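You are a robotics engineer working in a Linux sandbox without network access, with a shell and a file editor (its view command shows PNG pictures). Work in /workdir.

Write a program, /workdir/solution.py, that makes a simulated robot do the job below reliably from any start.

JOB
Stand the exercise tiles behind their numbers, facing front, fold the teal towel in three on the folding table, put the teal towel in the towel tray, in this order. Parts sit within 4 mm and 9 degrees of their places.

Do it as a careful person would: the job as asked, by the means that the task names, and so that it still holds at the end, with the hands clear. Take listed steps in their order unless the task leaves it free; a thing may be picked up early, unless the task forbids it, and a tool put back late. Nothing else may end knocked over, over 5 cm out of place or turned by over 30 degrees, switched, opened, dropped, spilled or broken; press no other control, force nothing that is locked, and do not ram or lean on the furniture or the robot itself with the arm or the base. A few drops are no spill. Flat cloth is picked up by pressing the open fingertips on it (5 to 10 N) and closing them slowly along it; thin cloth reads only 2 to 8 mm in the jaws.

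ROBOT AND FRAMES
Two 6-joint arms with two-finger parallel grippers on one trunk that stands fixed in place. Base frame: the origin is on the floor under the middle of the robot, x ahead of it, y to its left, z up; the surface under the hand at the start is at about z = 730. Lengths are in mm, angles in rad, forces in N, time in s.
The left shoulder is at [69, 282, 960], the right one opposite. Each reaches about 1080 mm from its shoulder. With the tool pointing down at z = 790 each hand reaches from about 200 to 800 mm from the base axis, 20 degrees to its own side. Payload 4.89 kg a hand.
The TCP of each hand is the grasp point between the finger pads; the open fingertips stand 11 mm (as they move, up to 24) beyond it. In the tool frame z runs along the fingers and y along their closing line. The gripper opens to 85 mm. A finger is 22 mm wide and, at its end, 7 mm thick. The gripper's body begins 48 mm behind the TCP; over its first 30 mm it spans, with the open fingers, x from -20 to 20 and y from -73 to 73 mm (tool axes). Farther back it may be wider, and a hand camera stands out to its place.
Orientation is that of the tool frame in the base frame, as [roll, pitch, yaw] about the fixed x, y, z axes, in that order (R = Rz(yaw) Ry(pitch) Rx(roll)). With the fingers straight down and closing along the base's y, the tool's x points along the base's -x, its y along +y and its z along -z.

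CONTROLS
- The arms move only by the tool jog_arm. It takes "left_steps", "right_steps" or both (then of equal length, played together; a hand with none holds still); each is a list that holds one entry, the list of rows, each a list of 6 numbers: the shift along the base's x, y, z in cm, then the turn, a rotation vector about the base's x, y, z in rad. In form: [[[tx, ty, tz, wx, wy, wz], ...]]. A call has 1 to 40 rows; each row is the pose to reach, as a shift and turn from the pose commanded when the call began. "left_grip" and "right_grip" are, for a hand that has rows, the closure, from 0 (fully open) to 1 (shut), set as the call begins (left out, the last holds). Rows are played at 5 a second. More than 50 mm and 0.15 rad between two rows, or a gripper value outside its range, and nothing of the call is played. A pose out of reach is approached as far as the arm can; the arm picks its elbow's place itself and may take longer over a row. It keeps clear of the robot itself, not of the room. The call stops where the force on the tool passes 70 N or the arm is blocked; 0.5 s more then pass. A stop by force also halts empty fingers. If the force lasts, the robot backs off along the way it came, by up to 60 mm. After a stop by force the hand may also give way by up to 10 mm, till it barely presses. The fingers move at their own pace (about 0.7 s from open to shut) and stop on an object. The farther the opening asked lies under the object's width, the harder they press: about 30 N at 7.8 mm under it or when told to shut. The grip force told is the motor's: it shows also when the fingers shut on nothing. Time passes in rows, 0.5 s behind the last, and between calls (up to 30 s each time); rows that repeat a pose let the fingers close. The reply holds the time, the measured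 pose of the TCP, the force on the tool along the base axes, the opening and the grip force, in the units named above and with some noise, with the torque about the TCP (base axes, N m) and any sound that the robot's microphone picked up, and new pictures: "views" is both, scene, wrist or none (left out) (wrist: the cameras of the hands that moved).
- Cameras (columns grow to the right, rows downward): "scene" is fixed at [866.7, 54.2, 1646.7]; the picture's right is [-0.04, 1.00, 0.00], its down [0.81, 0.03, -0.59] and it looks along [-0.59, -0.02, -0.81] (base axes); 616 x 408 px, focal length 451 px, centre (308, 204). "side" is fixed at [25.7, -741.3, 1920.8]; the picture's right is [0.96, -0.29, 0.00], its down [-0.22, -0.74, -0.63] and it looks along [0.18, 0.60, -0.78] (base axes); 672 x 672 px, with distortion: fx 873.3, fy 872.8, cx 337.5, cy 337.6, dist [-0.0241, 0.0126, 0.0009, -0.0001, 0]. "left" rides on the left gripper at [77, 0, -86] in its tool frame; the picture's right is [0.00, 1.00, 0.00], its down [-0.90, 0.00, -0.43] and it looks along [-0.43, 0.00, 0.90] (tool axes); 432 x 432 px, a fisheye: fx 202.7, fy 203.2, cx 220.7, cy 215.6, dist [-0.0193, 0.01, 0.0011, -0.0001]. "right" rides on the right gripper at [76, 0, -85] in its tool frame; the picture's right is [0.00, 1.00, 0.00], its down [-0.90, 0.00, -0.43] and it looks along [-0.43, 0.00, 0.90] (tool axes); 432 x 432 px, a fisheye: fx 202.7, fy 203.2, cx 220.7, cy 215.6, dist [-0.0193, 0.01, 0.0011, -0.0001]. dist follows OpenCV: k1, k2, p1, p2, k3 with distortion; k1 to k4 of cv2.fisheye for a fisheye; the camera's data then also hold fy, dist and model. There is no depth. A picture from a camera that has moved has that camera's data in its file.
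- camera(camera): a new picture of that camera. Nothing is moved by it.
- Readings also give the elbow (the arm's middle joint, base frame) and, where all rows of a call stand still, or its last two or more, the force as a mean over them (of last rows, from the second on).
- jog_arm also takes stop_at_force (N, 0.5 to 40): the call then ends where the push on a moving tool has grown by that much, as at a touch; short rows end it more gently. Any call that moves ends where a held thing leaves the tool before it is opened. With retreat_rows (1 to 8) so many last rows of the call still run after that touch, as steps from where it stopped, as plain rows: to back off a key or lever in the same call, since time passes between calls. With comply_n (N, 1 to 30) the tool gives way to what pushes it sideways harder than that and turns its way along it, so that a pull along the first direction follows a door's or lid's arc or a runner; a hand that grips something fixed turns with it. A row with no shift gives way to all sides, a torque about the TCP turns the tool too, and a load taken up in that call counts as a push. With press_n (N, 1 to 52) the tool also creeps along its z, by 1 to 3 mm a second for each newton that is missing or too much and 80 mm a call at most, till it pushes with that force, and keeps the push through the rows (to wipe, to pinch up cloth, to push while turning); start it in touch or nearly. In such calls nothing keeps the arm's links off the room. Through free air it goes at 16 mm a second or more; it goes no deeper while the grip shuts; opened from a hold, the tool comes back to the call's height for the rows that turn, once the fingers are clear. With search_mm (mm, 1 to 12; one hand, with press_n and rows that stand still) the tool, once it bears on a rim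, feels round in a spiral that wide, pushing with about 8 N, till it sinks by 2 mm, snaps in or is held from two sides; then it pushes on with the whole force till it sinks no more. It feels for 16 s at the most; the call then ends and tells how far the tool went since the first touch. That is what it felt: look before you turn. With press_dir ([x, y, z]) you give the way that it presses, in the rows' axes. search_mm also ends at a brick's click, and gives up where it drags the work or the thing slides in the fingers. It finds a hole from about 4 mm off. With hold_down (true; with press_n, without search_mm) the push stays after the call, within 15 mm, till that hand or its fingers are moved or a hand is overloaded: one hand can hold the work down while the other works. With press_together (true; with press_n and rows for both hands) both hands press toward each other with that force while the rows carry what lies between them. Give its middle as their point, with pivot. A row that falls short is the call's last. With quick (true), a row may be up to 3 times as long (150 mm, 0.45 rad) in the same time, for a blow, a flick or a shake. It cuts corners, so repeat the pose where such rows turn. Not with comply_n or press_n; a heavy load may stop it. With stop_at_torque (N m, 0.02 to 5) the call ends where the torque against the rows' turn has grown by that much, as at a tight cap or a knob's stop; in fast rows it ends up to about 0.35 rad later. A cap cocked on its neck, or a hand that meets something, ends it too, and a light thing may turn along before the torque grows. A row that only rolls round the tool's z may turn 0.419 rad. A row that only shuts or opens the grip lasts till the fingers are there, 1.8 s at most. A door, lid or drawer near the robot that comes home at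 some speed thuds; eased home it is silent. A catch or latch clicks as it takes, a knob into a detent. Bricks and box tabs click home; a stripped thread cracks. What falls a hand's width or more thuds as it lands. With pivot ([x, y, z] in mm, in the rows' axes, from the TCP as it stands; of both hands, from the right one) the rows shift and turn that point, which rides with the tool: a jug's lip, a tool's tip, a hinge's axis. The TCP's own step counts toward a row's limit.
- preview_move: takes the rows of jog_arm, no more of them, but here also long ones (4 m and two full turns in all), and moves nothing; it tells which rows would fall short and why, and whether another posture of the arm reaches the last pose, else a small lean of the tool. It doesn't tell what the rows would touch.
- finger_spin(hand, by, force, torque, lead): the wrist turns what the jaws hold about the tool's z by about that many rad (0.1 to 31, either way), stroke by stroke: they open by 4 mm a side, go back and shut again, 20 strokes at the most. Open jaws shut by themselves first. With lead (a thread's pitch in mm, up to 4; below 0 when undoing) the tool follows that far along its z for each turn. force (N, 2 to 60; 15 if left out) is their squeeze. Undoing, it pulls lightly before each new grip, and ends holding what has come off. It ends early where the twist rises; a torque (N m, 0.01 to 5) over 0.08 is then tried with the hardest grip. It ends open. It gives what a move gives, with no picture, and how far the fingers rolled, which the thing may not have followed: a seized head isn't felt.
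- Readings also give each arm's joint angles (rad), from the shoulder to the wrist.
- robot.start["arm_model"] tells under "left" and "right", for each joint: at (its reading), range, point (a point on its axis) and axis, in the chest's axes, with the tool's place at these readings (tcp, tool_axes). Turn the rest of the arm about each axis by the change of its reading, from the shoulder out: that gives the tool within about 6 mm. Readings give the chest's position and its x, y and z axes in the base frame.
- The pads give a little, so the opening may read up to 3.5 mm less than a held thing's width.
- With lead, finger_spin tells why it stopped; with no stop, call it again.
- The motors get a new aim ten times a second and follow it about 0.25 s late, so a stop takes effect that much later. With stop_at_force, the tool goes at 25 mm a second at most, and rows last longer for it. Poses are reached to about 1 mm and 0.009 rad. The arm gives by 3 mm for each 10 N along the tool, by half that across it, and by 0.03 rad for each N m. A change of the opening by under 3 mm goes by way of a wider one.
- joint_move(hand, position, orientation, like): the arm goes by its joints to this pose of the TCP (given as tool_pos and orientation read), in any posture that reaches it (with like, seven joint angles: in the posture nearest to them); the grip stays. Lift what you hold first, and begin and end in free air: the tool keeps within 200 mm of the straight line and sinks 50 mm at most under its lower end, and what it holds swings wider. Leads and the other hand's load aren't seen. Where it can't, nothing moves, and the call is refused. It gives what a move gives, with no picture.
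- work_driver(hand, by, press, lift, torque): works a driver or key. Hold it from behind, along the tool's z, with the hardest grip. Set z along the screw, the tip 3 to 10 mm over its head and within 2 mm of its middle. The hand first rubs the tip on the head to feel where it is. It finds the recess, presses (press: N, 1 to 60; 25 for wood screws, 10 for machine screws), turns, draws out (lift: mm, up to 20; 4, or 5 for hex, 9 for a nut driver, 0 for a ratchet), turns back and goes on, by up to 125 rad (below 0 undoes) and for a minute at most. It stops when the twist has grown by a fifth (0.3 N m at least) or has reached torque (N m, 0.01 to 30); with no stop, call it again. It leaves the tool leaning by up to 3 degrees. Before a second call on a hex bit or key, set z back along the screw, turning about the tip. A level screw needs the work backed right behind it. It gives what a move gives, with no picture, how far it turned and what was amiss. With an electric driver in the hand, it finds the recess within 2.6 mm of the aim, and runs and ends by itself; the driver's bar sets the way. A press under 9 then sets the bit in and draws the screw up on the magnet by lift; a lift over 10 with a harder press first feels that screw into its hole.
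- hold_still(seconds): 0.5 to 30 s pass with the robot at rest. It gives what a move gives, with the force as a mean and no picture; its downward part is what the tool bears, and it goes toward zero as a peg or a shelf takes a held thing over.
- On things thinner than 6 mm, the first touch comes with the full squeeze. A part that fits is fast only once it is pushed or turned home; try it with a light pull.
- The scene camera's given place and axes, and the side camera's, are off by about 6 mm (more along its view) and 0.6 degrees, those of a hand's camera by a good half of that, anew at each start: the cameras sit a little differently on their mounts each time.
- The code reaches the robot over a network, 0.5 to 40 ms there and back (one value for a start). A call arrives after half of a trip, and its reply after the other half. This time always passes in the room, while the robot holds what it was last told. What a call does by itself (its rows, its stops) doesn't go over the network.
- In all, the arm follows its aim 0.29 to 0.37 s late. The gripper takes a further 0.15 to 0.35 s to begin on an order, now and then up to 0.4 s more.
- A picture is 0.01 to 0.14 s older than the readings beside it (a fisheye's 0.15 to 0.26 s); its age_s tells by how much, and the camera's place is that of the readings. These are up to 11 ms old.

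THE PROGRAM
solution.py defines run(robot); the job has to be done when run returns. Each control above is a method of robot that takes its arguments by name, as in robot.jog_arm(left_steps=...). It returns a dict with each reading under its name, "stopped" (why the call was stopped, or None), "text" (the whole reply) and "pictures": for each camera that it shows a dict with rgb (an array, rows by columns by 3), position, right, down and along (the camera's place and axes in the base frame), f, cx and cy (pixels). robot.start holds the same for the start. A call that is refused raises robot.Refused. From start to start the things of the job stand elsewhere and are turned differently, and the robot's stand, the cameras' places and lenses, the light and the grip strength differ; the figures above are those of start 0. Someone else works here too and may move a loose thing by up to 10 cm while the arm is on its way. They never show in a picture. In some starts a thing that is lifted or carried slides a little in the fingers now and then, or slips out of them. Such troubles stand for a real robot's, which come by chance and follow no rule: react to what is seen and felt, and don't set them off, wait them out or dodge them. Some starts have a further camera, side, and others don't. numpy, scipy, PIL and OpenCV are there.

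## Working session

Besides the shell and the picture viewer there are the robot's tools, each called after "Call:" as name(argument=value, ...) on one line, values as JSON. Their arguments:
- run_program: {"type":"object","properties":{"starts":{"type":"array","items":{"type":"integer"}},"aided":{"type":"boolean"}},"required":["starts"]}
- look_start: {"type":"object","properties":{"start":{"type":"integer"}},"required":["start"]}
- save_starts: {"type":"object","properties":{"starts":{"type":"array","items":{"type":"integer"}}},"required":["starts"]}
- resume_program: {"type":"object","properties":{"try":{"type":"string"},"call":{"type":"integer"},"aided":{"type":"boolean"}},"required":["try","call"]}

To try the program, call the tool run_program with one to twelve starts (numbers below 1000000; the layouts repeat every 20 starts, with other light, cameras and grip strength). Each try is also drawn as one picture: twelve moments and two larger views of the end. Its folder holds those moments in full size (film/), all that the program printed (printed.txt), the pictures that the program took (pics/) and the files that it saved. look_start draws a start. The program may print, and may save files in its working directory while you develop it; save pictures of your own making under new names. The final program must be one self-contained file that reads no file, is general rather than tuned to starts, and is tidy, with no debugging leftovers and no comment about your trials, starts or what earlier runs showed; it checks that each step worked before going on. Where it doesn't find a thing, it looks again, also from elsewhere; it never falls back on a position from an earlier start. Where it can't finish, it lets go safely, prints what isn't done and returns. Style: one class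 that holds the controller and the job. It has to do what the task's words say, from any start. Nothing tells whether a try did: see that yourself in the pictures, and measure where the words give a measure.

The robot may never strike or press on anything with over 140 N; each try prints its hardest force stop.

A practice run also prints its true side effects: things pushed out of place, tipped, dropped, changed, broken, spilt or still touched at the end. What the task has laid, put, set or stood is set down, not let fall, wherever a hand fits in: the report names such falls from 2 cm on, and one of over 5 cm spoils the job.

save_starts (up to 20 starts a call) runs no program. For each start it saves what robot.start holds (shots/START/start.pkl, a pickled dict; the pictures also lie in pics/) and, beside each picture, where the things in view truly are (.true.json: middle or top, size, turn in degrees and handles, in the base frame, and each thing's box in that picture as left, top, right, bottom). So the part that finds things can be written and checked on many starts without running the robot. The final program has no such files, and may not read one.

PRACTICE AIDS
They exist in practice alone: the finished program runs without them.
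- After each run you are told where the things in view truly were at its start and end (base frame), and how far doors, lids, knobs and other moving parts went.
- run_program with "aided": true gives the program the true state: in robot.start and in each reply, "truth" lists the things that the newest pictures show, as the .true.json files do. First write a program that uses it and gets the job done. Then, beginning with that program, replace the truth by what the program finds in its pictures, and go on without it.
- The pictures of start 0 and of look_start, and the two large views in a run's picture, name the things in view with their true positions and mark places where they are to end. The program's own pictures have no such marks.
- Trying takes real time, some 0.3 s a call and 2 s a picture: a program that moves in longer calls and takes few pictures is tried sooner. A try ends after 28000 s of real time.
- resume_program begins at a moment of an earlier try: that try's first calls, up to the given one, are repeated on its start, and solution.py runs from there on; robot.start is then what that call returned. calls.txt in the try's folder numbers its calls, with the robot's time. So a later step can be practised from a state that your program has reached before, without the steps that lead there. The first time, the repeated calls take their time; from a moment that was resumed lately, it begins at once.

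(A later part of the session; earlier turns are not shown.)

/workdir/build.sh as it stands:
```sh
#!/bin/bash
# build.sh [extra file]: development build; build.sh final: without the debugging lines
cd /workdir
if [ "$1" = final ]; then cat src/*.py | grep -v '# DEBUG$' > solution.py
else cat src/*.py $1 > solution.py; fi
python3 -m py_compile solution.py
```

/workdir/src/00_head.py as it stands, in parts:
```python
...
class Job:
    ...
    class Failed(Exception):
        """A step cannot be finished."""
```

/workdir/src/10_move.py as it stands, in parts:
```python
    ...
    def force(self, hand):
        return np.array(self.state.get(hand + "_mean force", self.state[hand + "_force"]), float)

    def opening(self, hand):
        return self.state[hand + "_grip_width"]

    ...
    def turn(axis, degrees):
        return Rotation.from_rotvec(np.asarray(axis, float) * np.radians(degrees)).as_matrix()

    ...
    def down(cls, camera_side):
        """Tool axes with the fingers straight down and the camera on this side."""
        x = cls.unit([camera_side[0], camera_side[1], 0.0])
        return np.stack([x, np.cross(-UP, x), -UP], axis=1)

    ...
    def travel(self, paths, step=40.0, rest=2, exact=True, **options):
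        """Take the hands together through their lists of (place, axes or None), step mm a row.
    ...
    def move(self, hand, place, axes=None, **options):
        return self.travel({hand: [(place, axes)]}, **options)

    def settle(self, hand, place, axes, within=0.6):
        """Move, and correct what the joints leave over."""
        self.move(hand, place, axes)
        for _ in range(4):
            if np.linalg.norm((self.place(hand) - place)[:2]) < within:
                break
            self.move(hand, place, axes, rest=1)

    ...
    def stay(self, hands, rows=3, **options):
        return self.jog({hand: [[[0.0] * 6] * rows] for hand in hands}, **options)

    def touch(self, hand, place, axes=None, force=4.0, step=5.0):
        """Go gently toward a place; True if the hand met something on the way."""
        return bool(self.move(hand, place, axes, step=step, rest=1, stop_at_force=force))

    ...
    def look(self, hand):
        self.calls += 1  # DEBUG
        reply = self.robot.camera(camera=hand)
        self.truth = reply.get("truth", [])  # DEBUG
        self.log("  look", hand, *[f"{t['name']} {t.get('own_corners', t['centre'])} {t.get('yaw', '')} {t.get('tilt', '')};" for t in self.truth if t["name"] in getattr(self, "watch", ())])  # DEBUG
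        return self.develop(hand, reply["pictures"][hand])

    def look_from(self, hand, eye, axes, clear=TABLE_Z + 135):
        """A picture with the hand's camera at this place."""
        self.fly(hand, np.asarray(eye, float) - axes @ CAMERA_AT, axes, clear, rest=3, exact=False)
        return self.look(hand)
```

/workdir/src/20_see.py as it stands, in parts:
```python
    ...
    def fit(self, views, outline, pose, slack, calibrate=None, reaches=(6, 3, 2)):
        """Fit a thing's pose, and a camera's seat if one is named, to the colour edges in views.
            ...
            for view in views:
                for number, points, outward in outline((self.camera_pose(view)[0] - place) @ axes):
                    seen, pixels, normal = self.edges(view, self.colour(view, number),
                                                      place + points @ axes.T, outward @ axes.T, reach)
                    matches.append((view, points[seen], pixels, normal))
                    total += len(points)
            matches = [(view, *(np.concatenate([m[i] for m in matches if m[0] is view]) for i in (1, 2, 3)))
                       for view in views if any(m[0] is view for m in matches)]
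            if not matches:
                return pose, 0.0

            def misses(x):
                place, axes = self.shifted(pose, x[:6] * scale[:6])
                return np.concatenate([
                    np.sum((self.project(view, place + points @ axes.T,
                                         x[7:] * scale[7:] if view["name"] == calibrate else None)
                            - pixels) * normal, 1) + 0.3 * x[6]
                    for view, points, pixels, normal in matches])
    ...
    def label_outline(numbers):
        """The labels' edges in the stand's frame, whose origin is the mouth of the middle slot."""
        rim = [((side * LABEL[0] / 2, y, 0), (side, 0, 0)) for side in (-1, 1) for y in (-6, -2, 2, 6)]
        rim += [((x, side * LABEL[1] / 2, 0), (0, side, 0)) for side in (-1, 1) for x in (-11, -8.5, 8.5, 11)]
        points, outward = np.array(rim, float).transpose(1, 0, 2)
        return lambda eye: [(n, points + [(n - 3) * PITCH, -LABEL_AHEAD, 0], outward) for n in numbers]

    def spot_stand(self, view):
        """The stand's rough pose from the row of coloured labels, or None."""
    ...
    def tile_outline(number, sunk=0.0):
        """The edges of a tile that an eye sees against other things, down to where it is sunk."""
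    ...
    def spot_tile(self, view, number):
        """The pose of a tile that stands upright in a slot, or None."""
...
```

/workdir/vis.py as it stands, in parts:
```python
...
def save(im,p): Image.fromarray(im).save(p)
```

View /workdir/pics/m.png

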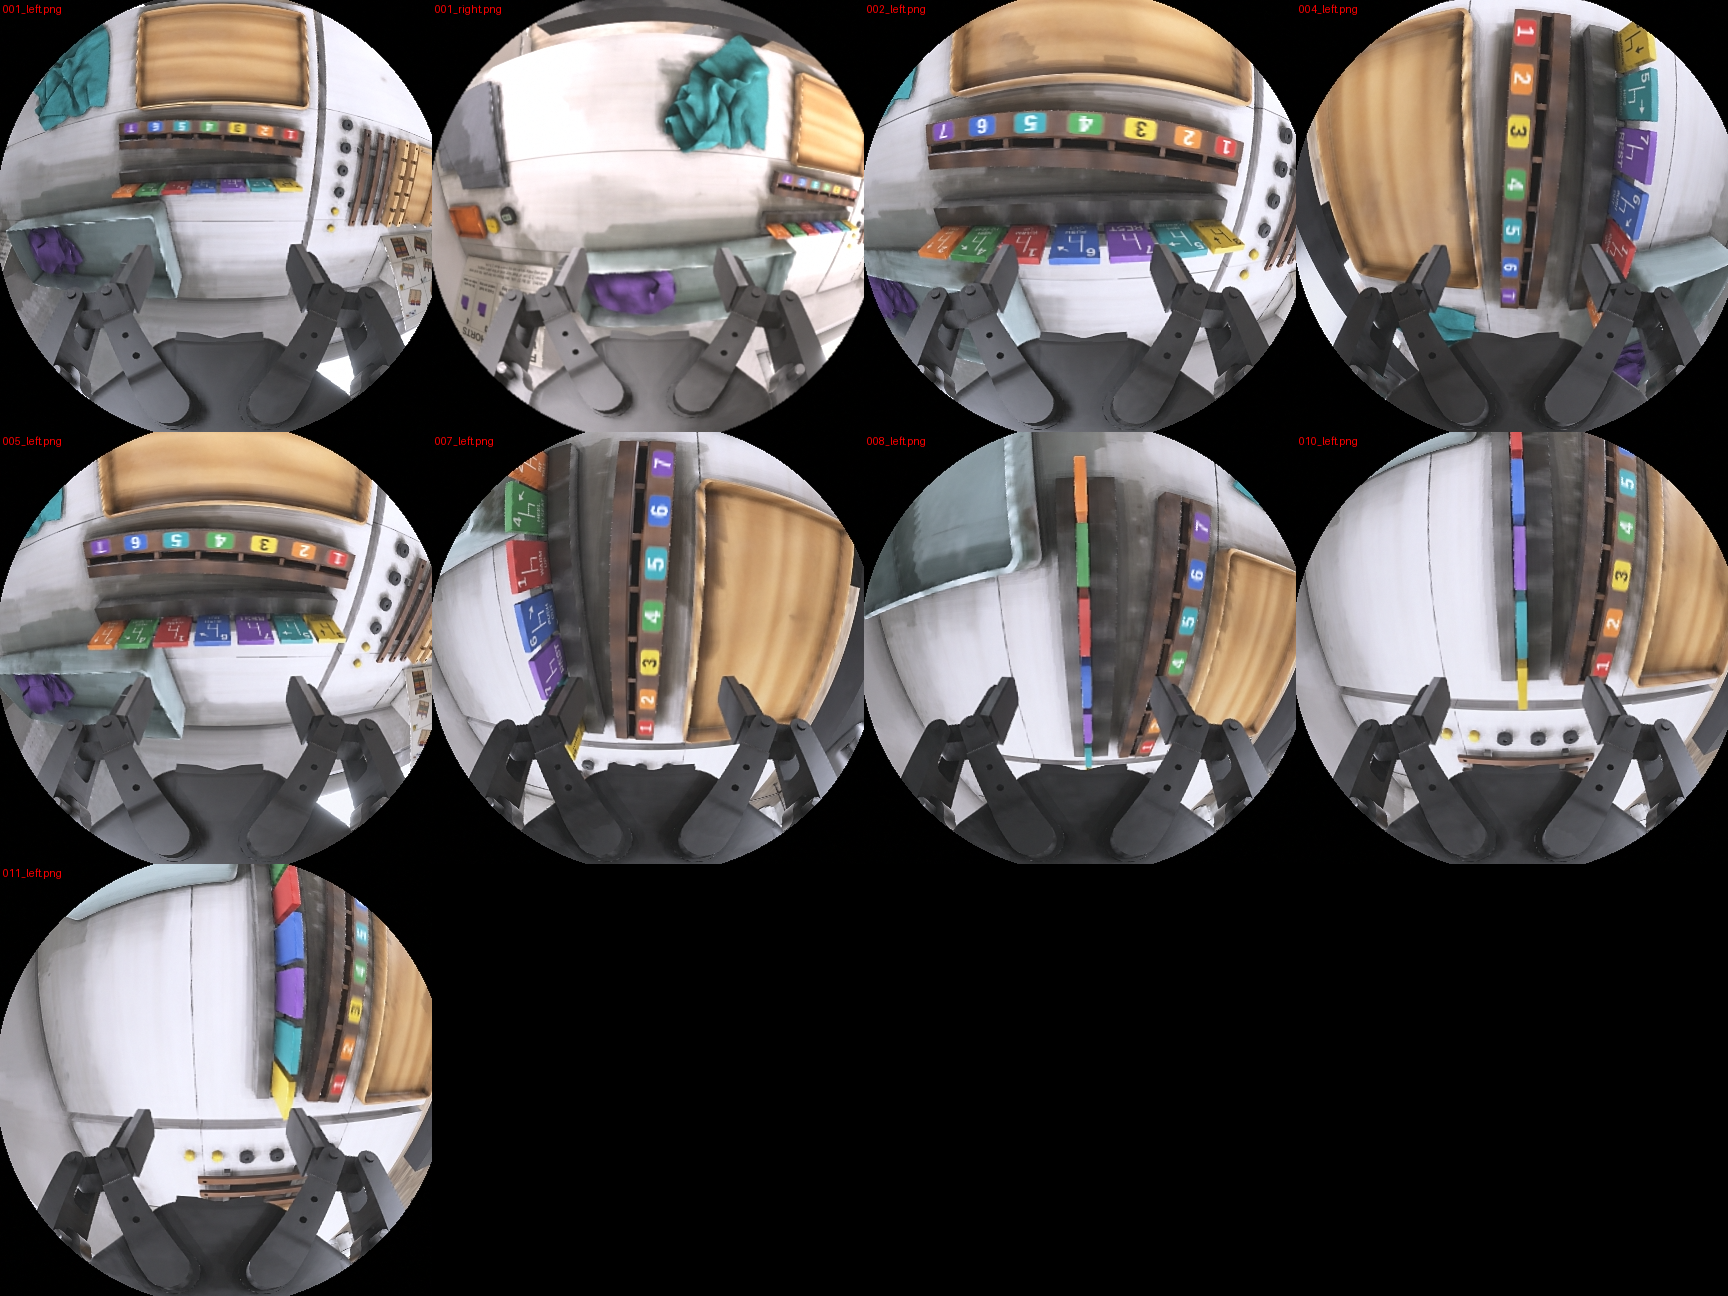

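```bash
cd /workdir && python3 - <<'E'
import re
p='src/20_see.py'; s=open(p).read()
s=s.replace("            if not matches:\n                return pose, 0.0","            if sum(len(m[1]) for m in matches) < 4:\n                return pose, 0.0")
open(p,'w').write(s)
E
cat > src/30_tiles.py <<'E'
    # ------------------------------------------------------------------ tiles

    def lookouts(self, hand, near=None):
        """Pictures of the table: from above a place if one is given, then from all over."""
        side = 1 if hand == "left" else -1
        eyes = [(500, 170, 1150), (480, -100, 1120), (600, 350, 1120), (350, 250, 1150), (620, 0, 1100)]
        eyes = [(x, y * side, z) for x, y, z in eyes]
        if near is not None:
            eyes.insert(0, (near[0] - 50, near[1], 1040))
        for eye in eyes:
            yield self.look_from(hand, eye, self.down([-1, 0]))

    def find_stand(self, calibrate=False):
        """Find the stand; with calibrate, also how the left camera sits on its mount."""
        for view in self.lookouts("left", self.stand and self.stand[0]):
            rough = self.spot_stand(view)
            if rough is None:
                continue
            middle, (along, back, _) = rough[0] - rough[1][:, 1] * LABEL_AHEAD, rough[1].T
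            stations = [(middle + UP * 195, self.down(along))]
            if calibrate:
                stations = [(middle - along * 60 + UP * 195, self.down(-along)),
                            (middle - back * 45 + UP * 245, self.turn(along, 15) @ self.down(-back)),
                            (middle + UP * 195, self.down(-back)),
                            (middle + along * 60 + UP * 195, self.down(along))]
            views = [view] + [self.look_from("left", *station) for station in stations]
            mount = self.mounts["left"]
            pose, share = self.fit(views, self.label_outline(range(7)), self.spot_stand(views[-1]) or rough,
                                   [10, 10, 0.5, 0.001, 0.001, 0.05], "left" if calibrate else None, (8, 4, 2, 2))
            self.log("stand", pose[0], pose[1][:, 0], share, self.mounts["left"] * [1, 1, 1, 57, 57, 57])  # DEBUG
            if share > 0.7:
                self.stand = pose
                return view
            self.mounts["left"] = mount
        raise self.Failed("the stand is not to be seen")

    def slot(self, number):
        """The middle of a tile that stands in its slot."""
        return self.stand[0] * [1, 1, 0] + self.stand[1][:, 0] * (number - 3) * PITCH + UP * TILE_Z

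    def in_place(self, number, pose):
        return np.linalg.norm(pose[0] - self.slot(number)) < 4 and pose[1][:, 0] @ self.stand[1][:, 0] > np.cos(0.12)

    def find_tile(self, number):
        """A tile's pose as seen from straight above it."""
        lookouts = self.lookouts("left", self.stand[0] + self.stand[1][:, 1] * 60)
        pose = self.tiles.get(number)
        for _ in range(10):
            if pose is None:
                view = next(lookouts, None)
                if view is None:
                    break
                pose = self.spot_tile(view, number)
                continue
            self.tiles[number] = last = pose
            view = self.look_from("left", pose[0] + UP * 173, self.down(pose[1][:, 0]))
            pose = self.spot_tile(view, number)
            self.log("tile", number + 1, pose and pose[0], self.score)  # DEBUG
            if pose is not None and np.linalg.norm(pose[0] - last[0]) < 20 and self.score > 0.7:
                self.tiles[number] = pose
                return pose
        raise self.Failed(f"tile {number + 1} is not to be seen")

    def in_tool(self, hand, pose):
        return (pose[0] - self.place(hand)) @ self.axes(hand), self.axes(hand).T @ pose[1]

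    def from_tool(self, hand, pose):
        return self.place(hand) + self.axes(hand) @ pose[0], self.axes(hand) @ pose[1]

    def pick_tile(self, number, pose):
        """Take an upright tile by its top; its pose in the tool's frame, or None."""
        axes = self.down(pose[1][:, 0])
        grip = pose[0] + UP * (TILE[2] / 2 - 11)
        self.fly("left", grip + UP * 45, axes, grip[2] + 45, opening=32)
        seen, share = self.fit([self.look("left")], self.tile_outline(number, 68), pose,
                               [3, 3, 0.01, 0.001, 0.001, 0.05], reaches=(4, 2))
        self.log("check", seen[0] - pose[0], share)  # DEBUG
        if share < 0.5 or np.linalg.norm(seen[0] - pose[0]) > 3:
            return None
        if not self.touch("left", grip, axes):
            self.settle("left", grip, axes)
            self.stay(["left"], 5, opening=0)
            if 3 < self.opening("left") < 11:
                place, _ = self.in_tool("left", pose)
                return place * [1, 0, 1], np.diag([1.0, -1.0, -1.0])
        self.let_go("left", 32)
        return None

    def let_go(self, hand, opening, rise=55):
        self.stay([hand], 4, opening=opening)
        self.move(hand, self.place(hand) + UP * rise, rest=0)

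    def carry_tile(self, number, held):
        """Bring the held tile's foot over its slot, by the lane behind the stand."""
        back = self.stand[1][:, 1]
        axes = self.stand[1] @ held[1].T
        goal = self.slot(number) + UP * (SLOT_DEPTH + 5) - axes @ held[0]
        lane = goal + back * 42 + UP * 8
        start = np.array([*self.place("left")[:2], lane[2]])
        self.move("left", start, step=15, rest=0)
        self.travel({"left": [(start + back * ((lane - start) @ back), axes), (lane, axes), (goal + UP * 8, axes), (goal, axes)]}, step=25)

    def set_tile(self, number, held):
        """Stand the held tile in its slot; True if it went in."""
        self.carry_tile(number, held)
        for miss in (0, 1.8, -1.8, 3.6, -3.6):
            view = self.look("left")
            stand, share = self.fit([view], self.label_outline(range(max(number - 1, 0), min(number + 3, 7))), self.stand,
                                    [2, 2, 0.01, 0.001, 0.001, 0.003], reaches=(4, 2))
            tile, fits = self.fit([view], self.tile_outline(number), self.from_tool("left", held),
                                  [2, 1, 2, 0.005, 0.04, 0.005], reaches=(10, 4, 2))
            seen = self.in_tool("left", tile)
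            self.log("over slot", number + 1, "stand", (stand[0] - self.stand[0]) @ stand[1], share, "held", seen[0] - held[0], Rotation.from_matrix(seen[1] @ held[1].T).as_rotvec() * 57, fits)  # DEBUG
            axes = self.stand[1] @ held[1].T
            home = self.slot(number) + self.stand[1][:, 0] * miss - axes @ held[0]
            self.settle("left", home + UP * (SLOT_DEPTH + 3), axes, 0.5)
            self.touch("left", home - UP * 2, axes, step=2.5)
            self.log("in", (self.place("left") - home) @ self.stand[1], self.state["left_ft_torque"])  # DEBUG
            if self.place("left")[2] < home[2] + 5:
                self.let_go("left", 28)
                return True
            self.move("left", home + UP * (SLOT_DEPTH + 5), axes)
        raise self.Failed(f"tile {number + 1} does not go into its slot")

    def stand_tiles(self):
        view = self.find_stand(calibrate=True)
        for number in range(7):
            pose = self.spot_tile(view, number)
            if pose is not None:
                self.tiles[number] = pose
        for number in range(7):
            for _ in range(4):
                pose = self.find_tile(number)
                if self.in_place(number, pose):
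                    break
                held = self.pick_tile(number, pose)
                if held is not None and self.set_tile(number, held):
                    self.tiles[number] = self.slot(number), self.stand[1]
                    break
E
cat > x1.py <<'E'

def run(robot):
    j = Job(robot)
    try:
        j.stand_tiles()
        print("done", j.state["time"])
    except (j.Failed, j.Slipped) as e:
        print("FAILED", repr(e), j.calls)
        j.look("left"); j.stay(["left"], 2, views="both")
E
./build.sh x1.py
```

```text
(no output)
```

Call:
run_program(starts=[0,1])

```text
start 0: the program ran to its end; ended at 124 s after 95 calls; force stops 0; side effects: ex tile3 is still touched; picture: runs/009_start0/film.png
truly, at the start (base frame, mm): exercise stand middle [517.0, 91.0, 743.0], turned -92.0 degrees; exercise tile middle [605.0, 93.0, 777.0], turned -92.0 degrees; exercise tile middle [601.0, -13.0, 777.0], turned -92.0 degrees; exercise tile middle [612.0, 305.0, 777.0], turned -92.0 degrees; exercise tile middle [603.0, 40.0, 777.0], turned -92.0 degrees; exercise tile middle [610.0, 252.0, 777.0], turned -92.0 degrees; exercise tile middle [607.0, 146.0, 777.0], turned -92.0 degrees; exercise tile middle [609.0, 199.0, 777.0], turned -92.0 degrees; teal towel middle [351.0, -201.0, 750.0], its own corners [[349.0, -227.0, 733.0], [418.0, -303.0, 737.0], [436.0, -81.0, 743.0], [172.0, -141.0, 733.0]], 33% lying open; folding table top [585.0, -345.0, 730.0], turned -90.0 degrees; towel tray top [345.0, 175.0, 735.0], turned -90.0 degrees; thumb nut middle [637.0, 455.0, 737.0], turned -90.0 degrees; press cap middle [688.0, 455.0, 738.0], turned -90.0 degrees; thumb nut middle [583.0, 455.0, 737.0], turned -90.0 degrees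; press cap middle [736.0, 455.0, 738.0], turned -90.0 degrees; tile holder middle [603.0, 146.0, 743.0], turned -92.0 degrees
truly, at the end (base frame, mm): exercise stand middle [517.0, 91.0, 743.0], turned -92.0 degrees; exercise tile middle [527.0, 250.0, 777.0], turned -92.0 degrees; exercise tile middle [526.0, 197.0, 777.0], turned -92.0 degrees; exercise tile middle [524.0, 148.0, 798.0], turned -93.0 degrees; exercise tile middle [604.0, 40.0, 777.0], turned -92.0 degrees; exercise tile middle [611.0, 252.0, 777.0], turned -92.0 degrees; exercise tile middle [607.0, 146.0, 777.0], turned -92.0 degrees; exercise tile middle [609.0, 199.0, 777.0], turned -92.0 degrees; teal towel middle [351.0, -201.0, 750.0], its own corners [[349.0, -227.0, 733.0], [418.0, -303.0, 737.0], [436.0, -81.0, 743.0], [172.0, -141.0, 733.0]], 33% lying open; folding table top [585.0, -345.0, 730.0], turned -90.0 degrees; towel tray top [345.0, 175.0, 735.0], turned -90.0 degrees; tile holder middle [603.0, 146.0, 743.0], turned -92.0 degrees; towel tray middle [345.0, 175.0, 745.0], turned -90.0 degrees; thumb nut middle [529.0, 455.0, 737.0], turned -90.0 degrees; thumb nut middle [475.0, 455.0, 737.0], turned -90.0 degrees; thumb nut middle [583.0, 455.0, 737.0], turned -90.0 degrees
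FAILED Failed('tile 3 does not go into its slot') 93

start 1: the program ran to its end; ended at 91 s after 68 calls; force stops 0; side effects: ex tile2 is still touched; picture: runs/009_start1/film.png
truly, at the start (base frame, mm): exercise stand middle [521.0, 149.0, 743.0], turned -94.0 degrees; exercise tile middle [617.0, 86.0, 777.0], turned -89.0 degrees; exercise tile middle [620.0, -20.0, 777.0], turned -89.0 degrees; exercise tile middle [612.0, 298.0, 777.0], turned -89.0 degrees; exercise tile middle [618.0, 33.0, 777.0], turned -89.0 degrees; exercise tile middle [613.0, 245.0, 777.0], turned -89.0 degrees; exercise tile middle [616.0, 139.0, 777.0], turned -89.0 degrees; exercise tile middle [614.0, 192.0, 777.0], turned -89.0 degrees; teal towel middle [351.0, -201.0, 750.0], its own corners [[349.0, -227.0, 733.0], [418.0, -303.0, 737.0], [436.0, -81.0, 743.0], [172.0, -141.0, 733.0]], 33% lying open; folding table top [585.0, -345.0, 730.0], turned -90.0 degrees; towel tray top [345.0, 175.0, 735.0], turned -90.0 degrees; tile holder middle [612.0, 139.0, 743.0], turned -89.0 degrees; thumb nut middle [637.0, 455.0, 737.0], turned -90.0 degrees; thumb nut middle [583.0, 455.0, 737.0], turned -90.0 degrees; press cap middle [688.0, 455.0, 738.0], turned -90.0 degrees; thumb nut middle [529.0, 455.0, 737.0], turned -90.0 degrees
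truly, at the end (base frame, mm): exercise stand middle [521.0, 149.0, 743.0], turned -94.0 degrees; exercise tile middle [534.0, 307.0, 777.0], turned -94.0 degrees; exercise tile middle [532.0, 258.0, 793.0], turned -94.0 degrees; exercise tile middle [612.0, 298.0, 777.0], turned -89.0 degrees; exercise tile middle [618.0, 33.0, 777.0], turned -89.0 degrees; exercise tile middle [613.0, 245.0, 777.0], turned -89.0 degrees; exercise tile middle [616.0, 139.0, 777.0], turned -89.0 degrees; exercise tile middle [614.0, 192.0, 777.0], turned -89.0 degrees; teal towel middle [351.0, -201.0, 750.0], its own corners [[349.0, -227.0, 733.0], [418.0, -303.0, 737.0], [436.0, -81.0, 743.0], [172.0, -141.0, 733.0]], 33% lying open; folding table top [585.0, -345.0, 730.0], turned -90.0 degrees; towel tray top [345.0, 175.0, 735.0], turned -90.0 degrees; tile holder middle [612.0, 139.0, 743.0], turned -89.0 degrees; thumb nut middle [529.0, 455.0, 737.0], turned -90.0 degrees; thumb nut middle [583.0, 455.0, 737.0], turned -90.0 degrees; towel tray middle [345.0, 175.0, 745.0], turned -90.0 degrees; thumb nut middle [475.0, 455.0, 737.0], turned -90.0 degrees
FAILED Failed('tile 2 does not go into its slot') 66
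```

```bash
cd /workdir; cut -c1-200 runs/009_start1/log.txt; grep -v "  jog\|  look" runs/009_start0/log.txt
```

```text
[1 1.8]   jog l [ 576.5  169.2 1063.7] F[-0.31 -0.84 -0.27] w85.0 g0.1 
[2 1.8]   look left
[3 5.8]   jog l [502.9 131.2 865.3] F[ 0.17 -0.09 -0.1 ] w85.0 g0.1 
[4 5.8]   look left
[5 9.8]   jog l [556.6 144.2 938. ] F[0.22 0.06 0.07] w85.0 g0.1 
[6 9.8]   look left
[7 11.7]   jog l [580.7 144.6 865.2] F[ 0.27 -0.23 -0.37] w85.0 g0.1 
[8 11.7]   look left
[9 15.6]   jog l [507.1 164.5 864.4] F[-0.28  0.08  0.25] w85.0 g0.1 
[10 15.6]   look left
[10 15.6] stand [524.97 148.01 755.95] [-0.06 -1.   -0.  ] 0.9857142857142858 [ 1.06  3.09 -0.77  0.33 -0.08  0.27]
[11 18.6]   jog l [613.4 163.4 861.8] F[ 0.67 -0.21 -0.25] w85.0 g0.1 
[12 18.6]   look left
[12 18.6] tile 1 [616.83  86.15 777.  ] 1.0
[13 20.2]   jog l [616.2  84.9 848.2] F[ 0.21 -0.59  0.01] w32.0 g0.1 
[14 20.2]   look left
[14 20.2] check [ 0.18 -0.97 -0.  ] 0.9
[15 23.2]   jog l [618.8  86.2 805.6] F[ 0.5 -0.7  0.3] w32.0 g0.0 
[16 24.5]   jog l [616.8  86.  803.3] F[ 0.15  0.15 -0.11] w32.0 g0.1 
[17 26.8]   jog l [616.7  86.  803.2] F[-0.09 -0.18  0.14] w7.9 g28.8 
[18 27.9]   jog l [616.5  86.3 832.8] F[-0.3  0.4 -0.8] w7.9 g28.8 
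[19 32.0]   jog l [534.4 306.  824. ] F[-0.26 -0.08 -0.13] w7.9 g28.5 
[20 32.0]   look left
[20 32.0] over slot 1 stand [-0.12 -0.32 -0.  ] 1.0 held [-0.09  0.51  0.69] [ 0.16 -0.44 -0.09] 0.825
[21 33.4]   jog l [535.5 306.7 823.1] F[-0.19 -0.03  0.03] w7.9 g29.3 
[22 34.5]   jog l [535.4 306.6 822. ] F[ 0.5 -0.1  0.4] w7.9 g29.0 
[23 37.1]   jog l [534.5 306.3 803.3] F[-0.7  0.4  0.3] w7.9 g28.7 stopped in row 10 (left hand): the force on the tool changed by as much as was asked; the commanded pose now lies on the row's line, 
[23 37.1] in [ 0.08 -0.53 -0.29] [0.0, 0.01, 0.02]
[24 39.0]   jog l [534.5 306.3 803.3] F[-0.02  0.02  0.02] w28.2 g0.1 
[25 40.1]   jog l [534.1 306.7 857. ] F[ 0.3  0.5 -1. ] w28.2 g0.0 
[26 43.0]   jog l [614.9  55.  864.4] F[ 0.24 -0.56 -0.06] w28.2 g0.0 
[27 43.0]   look left
[27 43.0] tile 2 [619.29 -19.69 777.  ] 1.0
[28 44.6]   jog l [620.3 -20.  849.1] F[ 0.17 -0.77 -0.03] w31.9 g0.1 
[29 44.6]   look left
[29 44.6] check [-0.07 -0.13 -0.  ] 0.9
[30 47.6]   jog l [619.7 -18.9 802.6] F[-1.4 -0.5 -0.3] w31.9 g0.0 
[31 48.9]   jog l [619.6 -19.7 803.7] F[ 0.11 -0.05  0.32] w31.9 g0.1 
[32 51.0]   jog l [619.6 -19.7 803.7] F[ 0.02  0.05 -0.12] w8.0 g28.9 
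[33 52.1]   jog l [618.9 -19.5 832.1] F[-0.4  0.9 -0.2] w8.0 g29.0 
[34 56.6]   jog l [532.2 253.4 825.3] F[-0.19 -0.25 -0.25] w8.0 g28.5 
[35 56.6]   look left
[35 56.6] over slot 2 stand [-0.05 -0.01 -0.  ] 0.765625 held [-2.73  0.28  6.02] [ 0.04 -9.81 -0.13] 0.775
[36 58.0]   jog l [531.9 253.2 823.3] F[-0.05  0.06 -0.52] w8.0 g28.6 
[37 60.1]   jog l [532.1 253.4 809. ] F[ 0.2 -0.3  0.6] w8.0 g29.1 stopped in row 8 (left hand): the force on the tool changed by as much as was asked; the commanded pose now lies on the row's line, a
[37 60.1] in [0.09 0.43 5.04] [-0.04, -0.02, 0.01]
[38 61.4]   jog l [530.6 253.1 825.1] F[-0.45  0.12 -0.15] w8.0 g28.7 
[39 61.4]   look left
[39 61.4] over slot 2 stand [ 0.06 -0.3  -0.  ] 0.734375 held [1.71 0.39 4.58] [ 0.01 -2.95  0.06] 0.825
[40 62.9]   jog l [532.1 252.9 823.1] F[-0.19 -0.2   0.  ] w8.0 g28.6 
[41 63.9]   jog l [531.6 250.7 823.1] F[ 0.1  0.  -0.3] w8.0 g28.3 
[42 65.0]   jog l [530.8 251.9 823.3] F[0.6 0.3 0.1] w8.0 g28.9 
[43 66.1]   jog l [531.6 251.6 823. ] F[ 0.2 -0.8  0.5] w8.0 g29.0 
[44 67.2]   jog l [531.7 251.6 823. ] F[ 0.  -0.1  1.6] w8.0 g29.4 stopped in row 3 (left hand): the force on the tool changed by as much as was asked; the commanded pose now lies on the row's line, a
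[44 67.2] in [ 0.08  0.14 19.05] [-0.06, 0.01, -0.02]
[45 68.5]   jog l [531.8 251.7 825.7] F[ 0.07  0.02 -0.06] w8.0 g29.2 
[46 68.5]   look left
[46 68.5] over slot 2 stand [ 0.11 -0.03 -0.  ] 0.765625 held [2.32 0.16 4.77] [-0.18  0.13  0.14] 0.675
[47 70.0]   jog l [531.8 254.7 822.4] F[ 0.03 -0.11 -0.31] w8.0 g28.9 
[48 71.1]   jog l [532.5 255.7 823.2] F[-1.1 -0.2 -0.6] w8.0 g28.8 
[49 72.2]   jog l [531.3 255.1 823.2] F[-0.2  0.1 -0.4] w8.0 g28.8 
[50 73.3]   jog l [532.5 255.8 823.2] F[-1.1 -0.7  0. ] w8.0 g29.5 
[51 74.4]   jog l [531.7 255.8 822.6] F[ 0.3 -0.8  2. ] w8.0 g28.8 
[52 75.4]   jog l [531.7 255.4 822.3] F[-0.1  0.1  0.2] w8.0 g28.9 stopped in row 3 (left hand): the force on the tool changed by as much as was asked; the commanded pose now lies on the row's line, a
[52 75.4] in [-0.11 -0.1  18.34] [0.0, 0.0, -0.01]
[53 76.7]   jog l [531.4 255.7 825.3] F[-0.06  0.13 -0.21] w8.0 g28.9 
[54 76.7]   look left
[54 76.7] over slot 2 stand [-0.41 -0.25 -0.  ] 0.78125 held [2.25 0.28 4.02] [-0.02  0.06  0.13] 0.625
[55 78.2]   jog l [531.9 249.7 823.1] F[-0.06 -0.01 -0.31] w8.0 g29.1 
[56 79.2]   jog l [530.8 249.7 823.5] F[ 0.4 -0.1  0. ] w8.0 g28.9 
[57 80.3]   jog l [531.5 249.5 823.4] F[ 0.4  0.  -0.4] w8.0 g29.0 
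[58 81.3]   jog l [531.5 249.5 823.1] F[0.3 0.4 0.9] w8.0 g28.8 stopped in row 2 (left hand): the force on the tool changed by as much as was asked; the commanded pose now lies on the row's line, as f
[58 81.3] in [ 0.39  0.08 19.15] [-0.02, -0.01, 0.03]
[59 82.7]   jog l [531.8 250.4 825. ] F[ 0.06 -0.21 -0.08] w8.0 g28.6 
[60 82.7]   look left
[60 82.7] over slot 2 stand [-0.8  -0.41 -0.  ] 0.75 held [2.18 0.13 3.64] [0.   0.23 0.07] 0.625
[61 84.1]   jog l [532.3 256.4 822.7] F[-0.47  0.09 -0.13] w8.0 g29.0 
[62 85.2]   jog l [531.6 257.7 822.5] F[ 0.1 -0.4  0.2] w8.0 g28.7 
[63 86.3]   jog l [532.3 256.7 823. ] F[-0.5 -0.7 -0.3] w8.0 g28.5 
[64 87.4]   jog l [531.5 256.9 823.1] F[-0.3 -0.4 -0.4] w8.0 g29.0 
[65 88.5]   jog l [531.  256.9 822.3] F[-0.5  1.   0.2] w8.0 g28.6 stopped in row 3 (left hand): the force on the tool changed by as much as was asked; the commanded pose now lies on the row's line, a
[65 88.5] in [ 0.24 -0.89 18.33] [0.03, 0.01, 0.01]
[66 89.8]   jog l [532.5 257.5 824.8] F[-0.14 -0.01 -0.04] w8.0 g29.1 
[67 89.8]   look left
[68 90.9]   jog l [532.5 257.5 824.8] F[-0.13 -0.13 -0.28] w8.0 g29.3 
[10 16.0] stand [521.19  89.91 755.77] [-0.04 -1.   -0.  ] 0.9839285714285714 [-3.6  -1.64 -5.75  0.06  0.2  -0.36]
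[12 18.9] tile 1 [605.2   92.01 777.  ] 1.0
[14 20.7] check [-0.1  -0.88 -0.  ] 0.9
[24 35.4] over slot 1 stand [-0.29  0.5  -0.  ] 0.9791666666666666 held [-0.83 -0.08  0.9 ] [-0.03 -0.65 -0.14] 0.8
[26 39.4] in [-0.04 -0.39 -0.14] [-0.01, 0.02, 0.0]
[30 44.9] tile 2 [602.62 -14.13 777.  ] 1.0
[32 46.6] check [-0.12 -1.15 -0.  ] 0.9
[38 57.6] over slot 2 stand [ 0.1   0.16 -0.  ] 0.65625 held [-0.59 -0.01  1.05] [-0.1  -0.02 -0.03] 0.825
[44 65.7] in [-0.02  0.26 -0.36] [0.0, -0.01, 0.02]
[48 71.4] tile 3 [612.82 303.97 777.  ] 1.0
[50 72.9] check [ 0.12 -1.15 -0.  ] 0.9
[60 87.7] over slot 3 stand [-0.25  0.1   0.  ] 0.71875 held [-0.22 -0.17  1.23] [-0.02  0.64 -0.28] 0.85
[65 93.7] in [ 1.24  0.77 14.02] [0.02, -0.01, -0.01]
[67 94.9] over slot 3 stand [-0.31  0.35  0.  ] 0.75 held [-0.11 -0.46  1.18] [-0.2  -0.53 -0.17] 0.825
[73 101.8] in [ 1.42  1.35 14.43] [0.03, 0.04, -0.01]
[75 103.0] over slot 3 stand [-0.16  0.22  0.  ] 0.75 held [ 0.51 -0.16  0.92] [-0.12 -0.12 -0.19] 0.85
[79 108.0] in [ 0.01 -1.05 13.82] [0.0, 0.0, -0.01]
[81 109.2] over slot 3 stand [-0.13  0.11  0.  ] 0.75 held [ 0.69 -0.25  0.39] [-0.06 -0.66 -0.21] 0.875
[84 113.3] in [-0.1  -0.54 14.03] [-0.02, -0.01, 0.01]
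[86 114.5] over slot 3 stand [-0.03  0.17  0.  ] 0.71875 held [ 0.15 -0.22  1.33] [-0.09 -0.06 -0.24] 0.825
[92 121.3] in [-0.12 -0.22 13.92] [-0.01, -0.01, 0.0]
```

```bash
cd /workdir && sed -n '/^\[56 /,/^\[80 /p' runs/009_start0/log.txt | cut -c1-130; ls runs/009_start0/pics | grep png | tr '\n' ' '; cat > crop.py <<'E'
import sys
from PIL import Image, ImageDraw
out,cols,x0,y0,x1,y1,k=sys.argv[1],*map(int,sys.argv[2:8])
fs=sys.argv[8:]
ims=[Image.open(f).convert('RGB').crop((x0,y0,x1,y1)).resize(((x1-x0)*k,(y1-y0)*k),Image.BICUBIC) for f in fs]
w,h=ims[0].size
W=Image.new('RGB',(w*min(cols,len(ims)),h*((len(ims)+cols-1)//cols)))
for i,im in enumerate(ims):
    ImageDraw.Draw(im).text((3,3),fs[i].split('/')[-1],fill=(255,0,0)); W.paste(im,(w*(i%cols),h*(i//cols)))
W.save(out)
E
```

```text
[56 81.0]   jog l [612.3 304.5 803.3] F[ 0.2 -0.1  0.1] w32.3 g0.0 
[57 83.2]   jog l [612.3 304.5 803.3] F[0.06 0.   0.1 ] w8.1 g30.4 
[58 84.3]   jog l [612.3 305.7 832.5] F[ 0.9 -0.6 -0.9] w8.1 g30.1 
[59 87.7]   jog l [522.  142.4 823.3] F[-0.04 -0.12 -0.15] w8.1 g29.6 
[60 87.7]   look left
[60 87.7] over slot 3 stand [-0.25  0.1   0.  ] 0.71875 held [-0.22 -0.17  1.23] [-0.02  0.64 -0.28] 0.85
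[61 89.1]   jog l [524.1 143.3 822.3] F[ 0.17  0.34 -0.35] w8.1 g29.6 
[62 90.2]   jog l [523.9 144.4 822.5] F[-0.4  0.3 -0.6] w8.1 g29.9 
[63 91.2]   jog l [524.  143.4 822.4] F[0.3 0.4 0. ] w8.1 g29.4 
[64 92.2]   jog l [523.2 143.4 822.4] F[-0.9 -0.1 -0.8] w8.1 g29.7 
[65 93.7]   jog l [524.  142.1 817.4] F[0.1 0.4 0.6] w8.1 g30.2 stopped in row 5 (left hand): the force on the tool changed by as 
[65 93.7] in [ 1.24  0.77 14.02] [0.02, -0.01, -0.01]
[66 94.9]   jog l [522.8 144.  824.6] F[-0.08 -0.02  0.13] w8.1 g29.8 
[67 94.9]   look left
[67 94.9] over slot 3 stand [-0.31  0.35  0.  ] 0.75 held [-0.11 -0.46  1.18] [-0.2  -0.53 -0.17] 0.825
[68 96.3]   jog l [523.3 141.1 822.2] F[ 0.16 -0.21 -0.53] w8.1 g30.1 
[69 97.3]   jog l [521.8 142.  823.5] F[-0.5 -0.8  1.1] w8.1 g29.9 
[70 98.4]   jog l [524.2 142.1 822.2] F[-0.4 -0.1 -0.1] w8.1 g30.0 
[71 99.4]   jog l [522.2 141.9 821.9] F[-0.4 -0.5 -1. ] w8.1 g29.9 
[72 100.4]   jog l [523.4 140.7 821.9] F[-0.8  0.   0. ] w8.1 g29.9 
[73 101.8]   jog l [524.5 140.1 817.8] F[-1.1 -0.2  0.1] w8.1 g29.7 stopped in row 4 (left hand): the force on the tool changed by
[73 101.8] in [ 1.42  1.35 14.43] [0.03, 0.04, -0.01]
[74 103.0]   jog l [524.5 141.2 823.8] F[-0.22  0.09 -0.04] w8.1 g30.2 
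[75 103.0]   look left
[75 103.0] over slot 3 stand [-0.16  0.22  0.  ] 0.75 held [ 0.51 -0.16  0.92] [-0.12 -0.12 -0.19] 0.85
[76 104.4]   jog l [521.8 145.1 821.8] F[ 0.14  0.02 -0.27] w8.1 g29.8 
[77 105.5]   jog l [524.1 145.3 823.1] F[0.8 0.6 0.4] w8.1 g29.9 
[78 106.5]   jog l [523.3 145.3 822.8] F[ 0.2  0.1 -0.4] w8.1 g29.5 
[79 108.0]   jog l [522.3 145.2 817.2] F[-0.3  0.   0.7] w8.1 g30.7 stopped in row 5 (left hand): the force on the tool changed by
[79 108.0] in [ 0.01 -1.05 13.82] [0.0, 0.0, -0.01]
[80 109.2]   jog l [523.6 146.1 824.1] F[-0.12  0.03  0.09] w8.1 g29.2 
000_left.png 000_right.png 000_scene.png 000_side.png 002_left.png 005_left.png 007_left.png 010_left.png 012_left.png 015_left.png 017_left.png 029_left.png 037_left.png 039_left.png 047_left.png 059_left.png 061_left.png 074_left.png 082_left.png 091_left.png 098_left.png 104_left.png 113_left.png 114_left.png 114_scene.png 
```

```bash
cd /workdir && R=runs/009_start0/pics; python3 crop.py pics/m.png 4 160 100 280 330 4 $R/037_left.png $R/061_left.png $R/074_left.png $R/082_left.png; ls -la $R | grep png | head -30 | awk '{print $9}' | tr '\n' ' '; head -30 runs/009_start0/calls.txt | cut -c1-150
```

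```text
000_left.png 000_right.png 000_scene.png 000_side.png 002_left.png 005_left.png 007_left.png 010_left.png 012_left.png 015_left.png 017_left.png 029_left.png 037_left.png 039_left.png 047_left.png 059_left.png 061_left.png 074_left.png 082_left.png 091_left.png 098_left.png 104_left.png 113_left.png 114_left.png 114_scene.png 1 2.3 s jog_arm
2 2.3 s camera
3 6.3 s jog_arm
4 6.3 s camera
5 10.2 s jog_arm
6 10.2 s camera
7 12.1 s jog_arm
8 12.1 s camera
9 16.0 s jog_arm
10 16.0 s camera
11 18.9 s jog_arm
12 18.9 s camera
13 20.7 s jog_arm
14 20.7 s camera
15 23.4 s jog_arm
16 24.6 s jog_arm
17 25.6 s jog_arm
18 26.7 s jog_arm
19 27.7 s jog_arm
20 28.7 s jog_arm
21 30.9 s jog_arm
22 32.0 s jog_arm
23 35.4 s jog_arm
24 35.4 s camera
25 36.8 s jog_arm
26 39.4 s jog_arm
27 41.2 s jog_arm
28 42.2 s jog_arm
29 44.9 s jog_arm
30 44.9 s camera
```

View /workdir/pics/m.png

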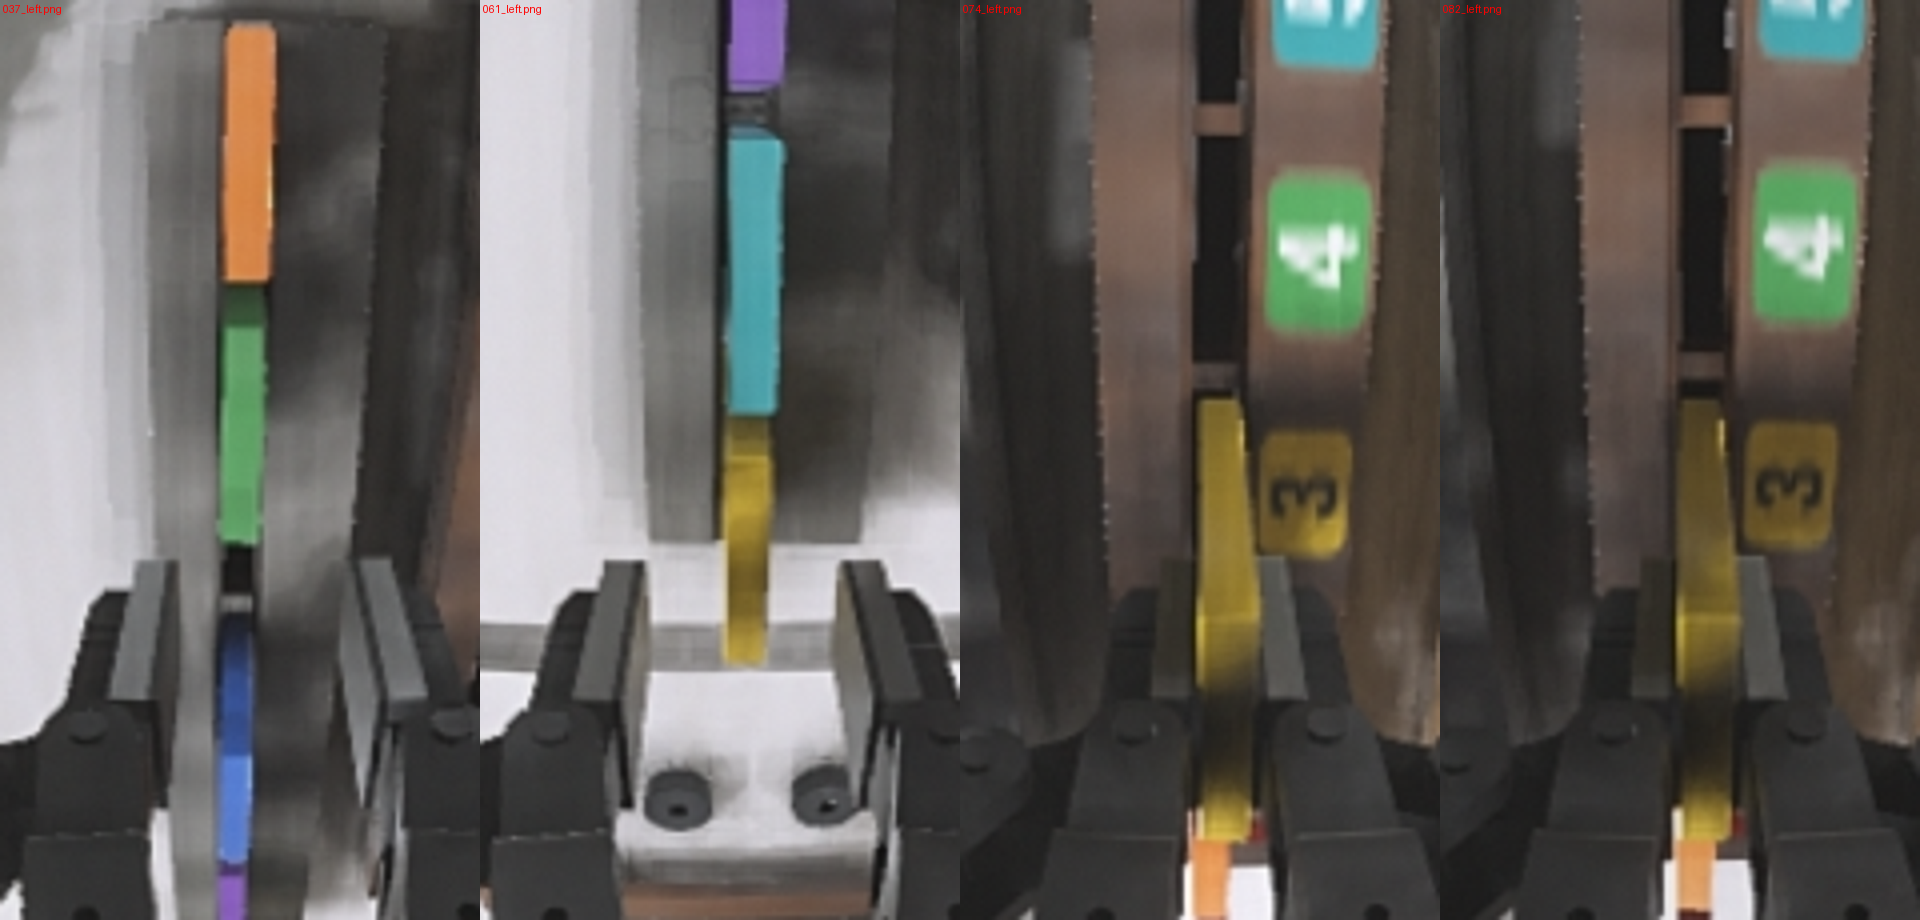

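```bash
cd /workdir && cat > x2.py <<'E'

def run(robot):
    j = Job(robot)
    h="left"
    p0=np.array([523.2,143.4,822.4]); A=j.axes(h); along=A[:,0]; across=A[:,1]
    for off,offy in ((2.5,0),(-2.5,0),(4,1),(-4,-1.5),(0,3)):
        j.move(h,p0+along*off+across*offy+UP*2,A)
        j.touch(h,p0+along*off+across*offy-UP*21,A,force=3,step=2.5)
        print(off,offy,j.place(h),j.state["left_ft_torque"])
        t=j.state["time"]
        j.stay([h],2,press_n=6,search_mm=5)
        print("   ",j.place(h),j.force(h),round(j.state["time"]-t,1),[l for l in j.state["text"].split("\n") if not l.startswith(("left","right","chest","time"))])
        j.move(h,j.place(h)*[1,1,0]+UP*826,A)
E
./build.sh x2.py
```

```text
(no output)
```

Call:
resume_program(try="009_start0", call=64)

```text
start 0: the program ran to its end; ended at 157 s after 20 calls; force stops 0; side effects: ex tile3 is still touched; picture: runs/010_start0/film.png
truly, at the start (base frame, mm): exercise stand middle [517.0, 91.0, 743.0], turned -92.0 degrees; exercise tile middle [605.0, 93.0, 777.0], turned -92.0 degrees; exercise tile middle [601.0, -13.0, 777.0], turned -92.0 degrees; exercise tile middle [612.0, 305.0, 777.0], turned -92.0 degrees; exercise tile middle [603.0, 40.0, 777.0], turned -92.0 degrees; exercise tile middle [610.0, 252.0, 777.0], turned -92.0 degrees; exercise tile middle [607.0, 146.0, 777.0], turned -92.0 degrees; exercise tile middle [609.0, 199.0, 777.0], turned -92.0 degrees; teal towel middle [351.0, -201.0, 750.0], its own corners [[349.0, -227.0, 733.0], [418.0, -303.0, 737.0], [436.0, -81.0, 743.0], [172.0, -141.0, 733.0]], 33% lying open; folding table top [585.0, -345.0, 730.0], turned -90.0 degrees; towel tray top [345.0, 175.0, 735.0], turned -90.0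 degrees; thumb nut middle [637.0, 455.0, 737.0], turned -90.0 degrees; press cap middle [688.0, 455.0, 738.0], turned -90.0 degrees; thumb nut middle [583.0, 455.0, 737.0], turned -90.0 degrees; press cap middle [736.0, 455.0, 738.0], turned -90.0 degrees; tile holder middle [603.0, 146.0, 743.0], turned -92.0 degrees
truly, at the end (base frame, mm): exercise stand middle [516.0, 92.0, 743.0], turned -92.0 degrees; exercise tile middle [526.0, 250.0, 777.0], turned -93.0 degrees; exercise tile middle [524.0, 197.0, 777.0], turned -93.0 degrees; exercise tile middle [523.0, 146.0, 799.0], turned -92.0 degrees; exercise tile middle [604.0, 40.0, 777.0], turned -92.0 degrees; exercise tile middle [611.0, 252.0, 777.0], turned -92.0 degrees; exercise tile middle [607.0, 146.0, 777.0], turned -92.0 degrees; exercise tile middle [609.0, 199.0, 777.0], turned -92.0 degrees; teal towel middle [351.0, -201.0, 750.0], its own corners [[349.0, -227.0, 733.0], [418.0, -303.0, 737.0], [436.0, -81.0, 743.0], [172.0, -141.0, 733.0]], 33% lying open; folding table top [585.0, -345.0, 730.0], turned -90.0 degrees; towel tray top [345.0, 175.0, 735.0], turned -90.0 degrees; tile holder middle [603.0, 146.0, 743.0], turned -92.0 degrees; towel tray middle [345.0, 175.0, 745.0], turned -90.0 degrees; thumb nut middle [529.0, 455.0, 737.0], turned -90.0 degrees; thumb nut middle [475.0, 455.0, 737.0], turned -90.0 degrees; thumb nut middle [583.0, 455.0, 737.0], turned -90.0 degrees
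2.5 0 [523.9 140.3 817.3] [-0.04, 0.0, 0.0]
    [521.7 144.7 803.2] [-0.33  0.3   4.82] 10.0 ['the left tool went since the first touch: [-2.1, 4.7, -14.0]', 'stopped in row 2 (left hand): it sank and bears again, or is held from two sides; the commanded pose is now the measured one']
-2.5 0 [523.4 146.1 819.6] [0.02, -0.01, -0.02]
    [521.2 145.5 803.2] [-0.4  -0.24  3.85] 5.3 ['the left tool went since the first touch: [-2.3, -0.4, -16.0]', 'stopped in row 2 (left hand): it sank and bears again, or is held from two sides; the commanded pose is now the measured one']
4 1 [523.6 138.1 819.3] [-0.03, 0.02, -0.01]
    [522.8 140.1 816.2] [-0.38  0.33  5.55] 17.2 ['the left tool went since the first touch: [-0.6, 2.1, -3.0]']
-4 -1.5 [523.8 147.  818.8] [0.05, 0.07, 0.06]
    [524.  144.9 803.2] [-2.14  0.13  4.27] 6.9 ['the left tool went since the first touch: [-0.7, -2.1, -15.3]', 'stopped in row 2 (left hand): it sank and bears again, or is held from two sides; the commanded pose is now the measured one']
0 3 [522.1 144.1 817.8] [0.0, 0.02, 0.0]
    [521.  146.  803.2] [ 0.34 -0.02  4.25] 5.7 ['the left tool went since the first touch: [-0.7, 2.1, -12.8]', 'stopped in row 2 (left hand): it sank and bears again, or is held from two sides; the commanded pose is now the measured one']
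```

```bash
cd /workdir && cat > x2.py <<'E'

def run(robot):
    j = Job(robot)
    h="left"
    p0=np.array([523.2,143.9,822.4]); A=j.axes(h); along=A[:,0]; across=np.cross(UP,along)
    for off,offy in ((2.5,0),(-2.5,0),(5,1),(-5,-1.5),(0,2.5),(0,-2.5),(0,4)):
        j.move(h,p0+along*off+across*offy+UP*2,A)
        j.touch(h,p0+along*off+across*offy-UP*21,A,force=3,step=2.5)
        t=j.state["time"]
        def show():
            F=j.force(h); T=np.array(j.state["left_ft_torque"])*1000-np.cross(-UP*63,F)
            d=j.place(h)-p0
            print("    ",np.round([d@along,d@across,d[2]],1),F,"lever",round(-T@across/max(F[2],1)))
            return -T@across
        print(off,offy)
        j.stay([h],4,press_n=5); way=-np.sign(show())
        for k in range(8):
            if j.place(h)[2]<812: break
            j.move(h,j.place(h)+along*way,step=0.5,rest=1,press_n=4,exact=False); show()
        print("   t",round(j.state["time"]-t,1))
        j.move(h,j.place(h)*[1,1,0]+UP*826,A)
E
./build.sh x2.py
```

```text
(no output)
```

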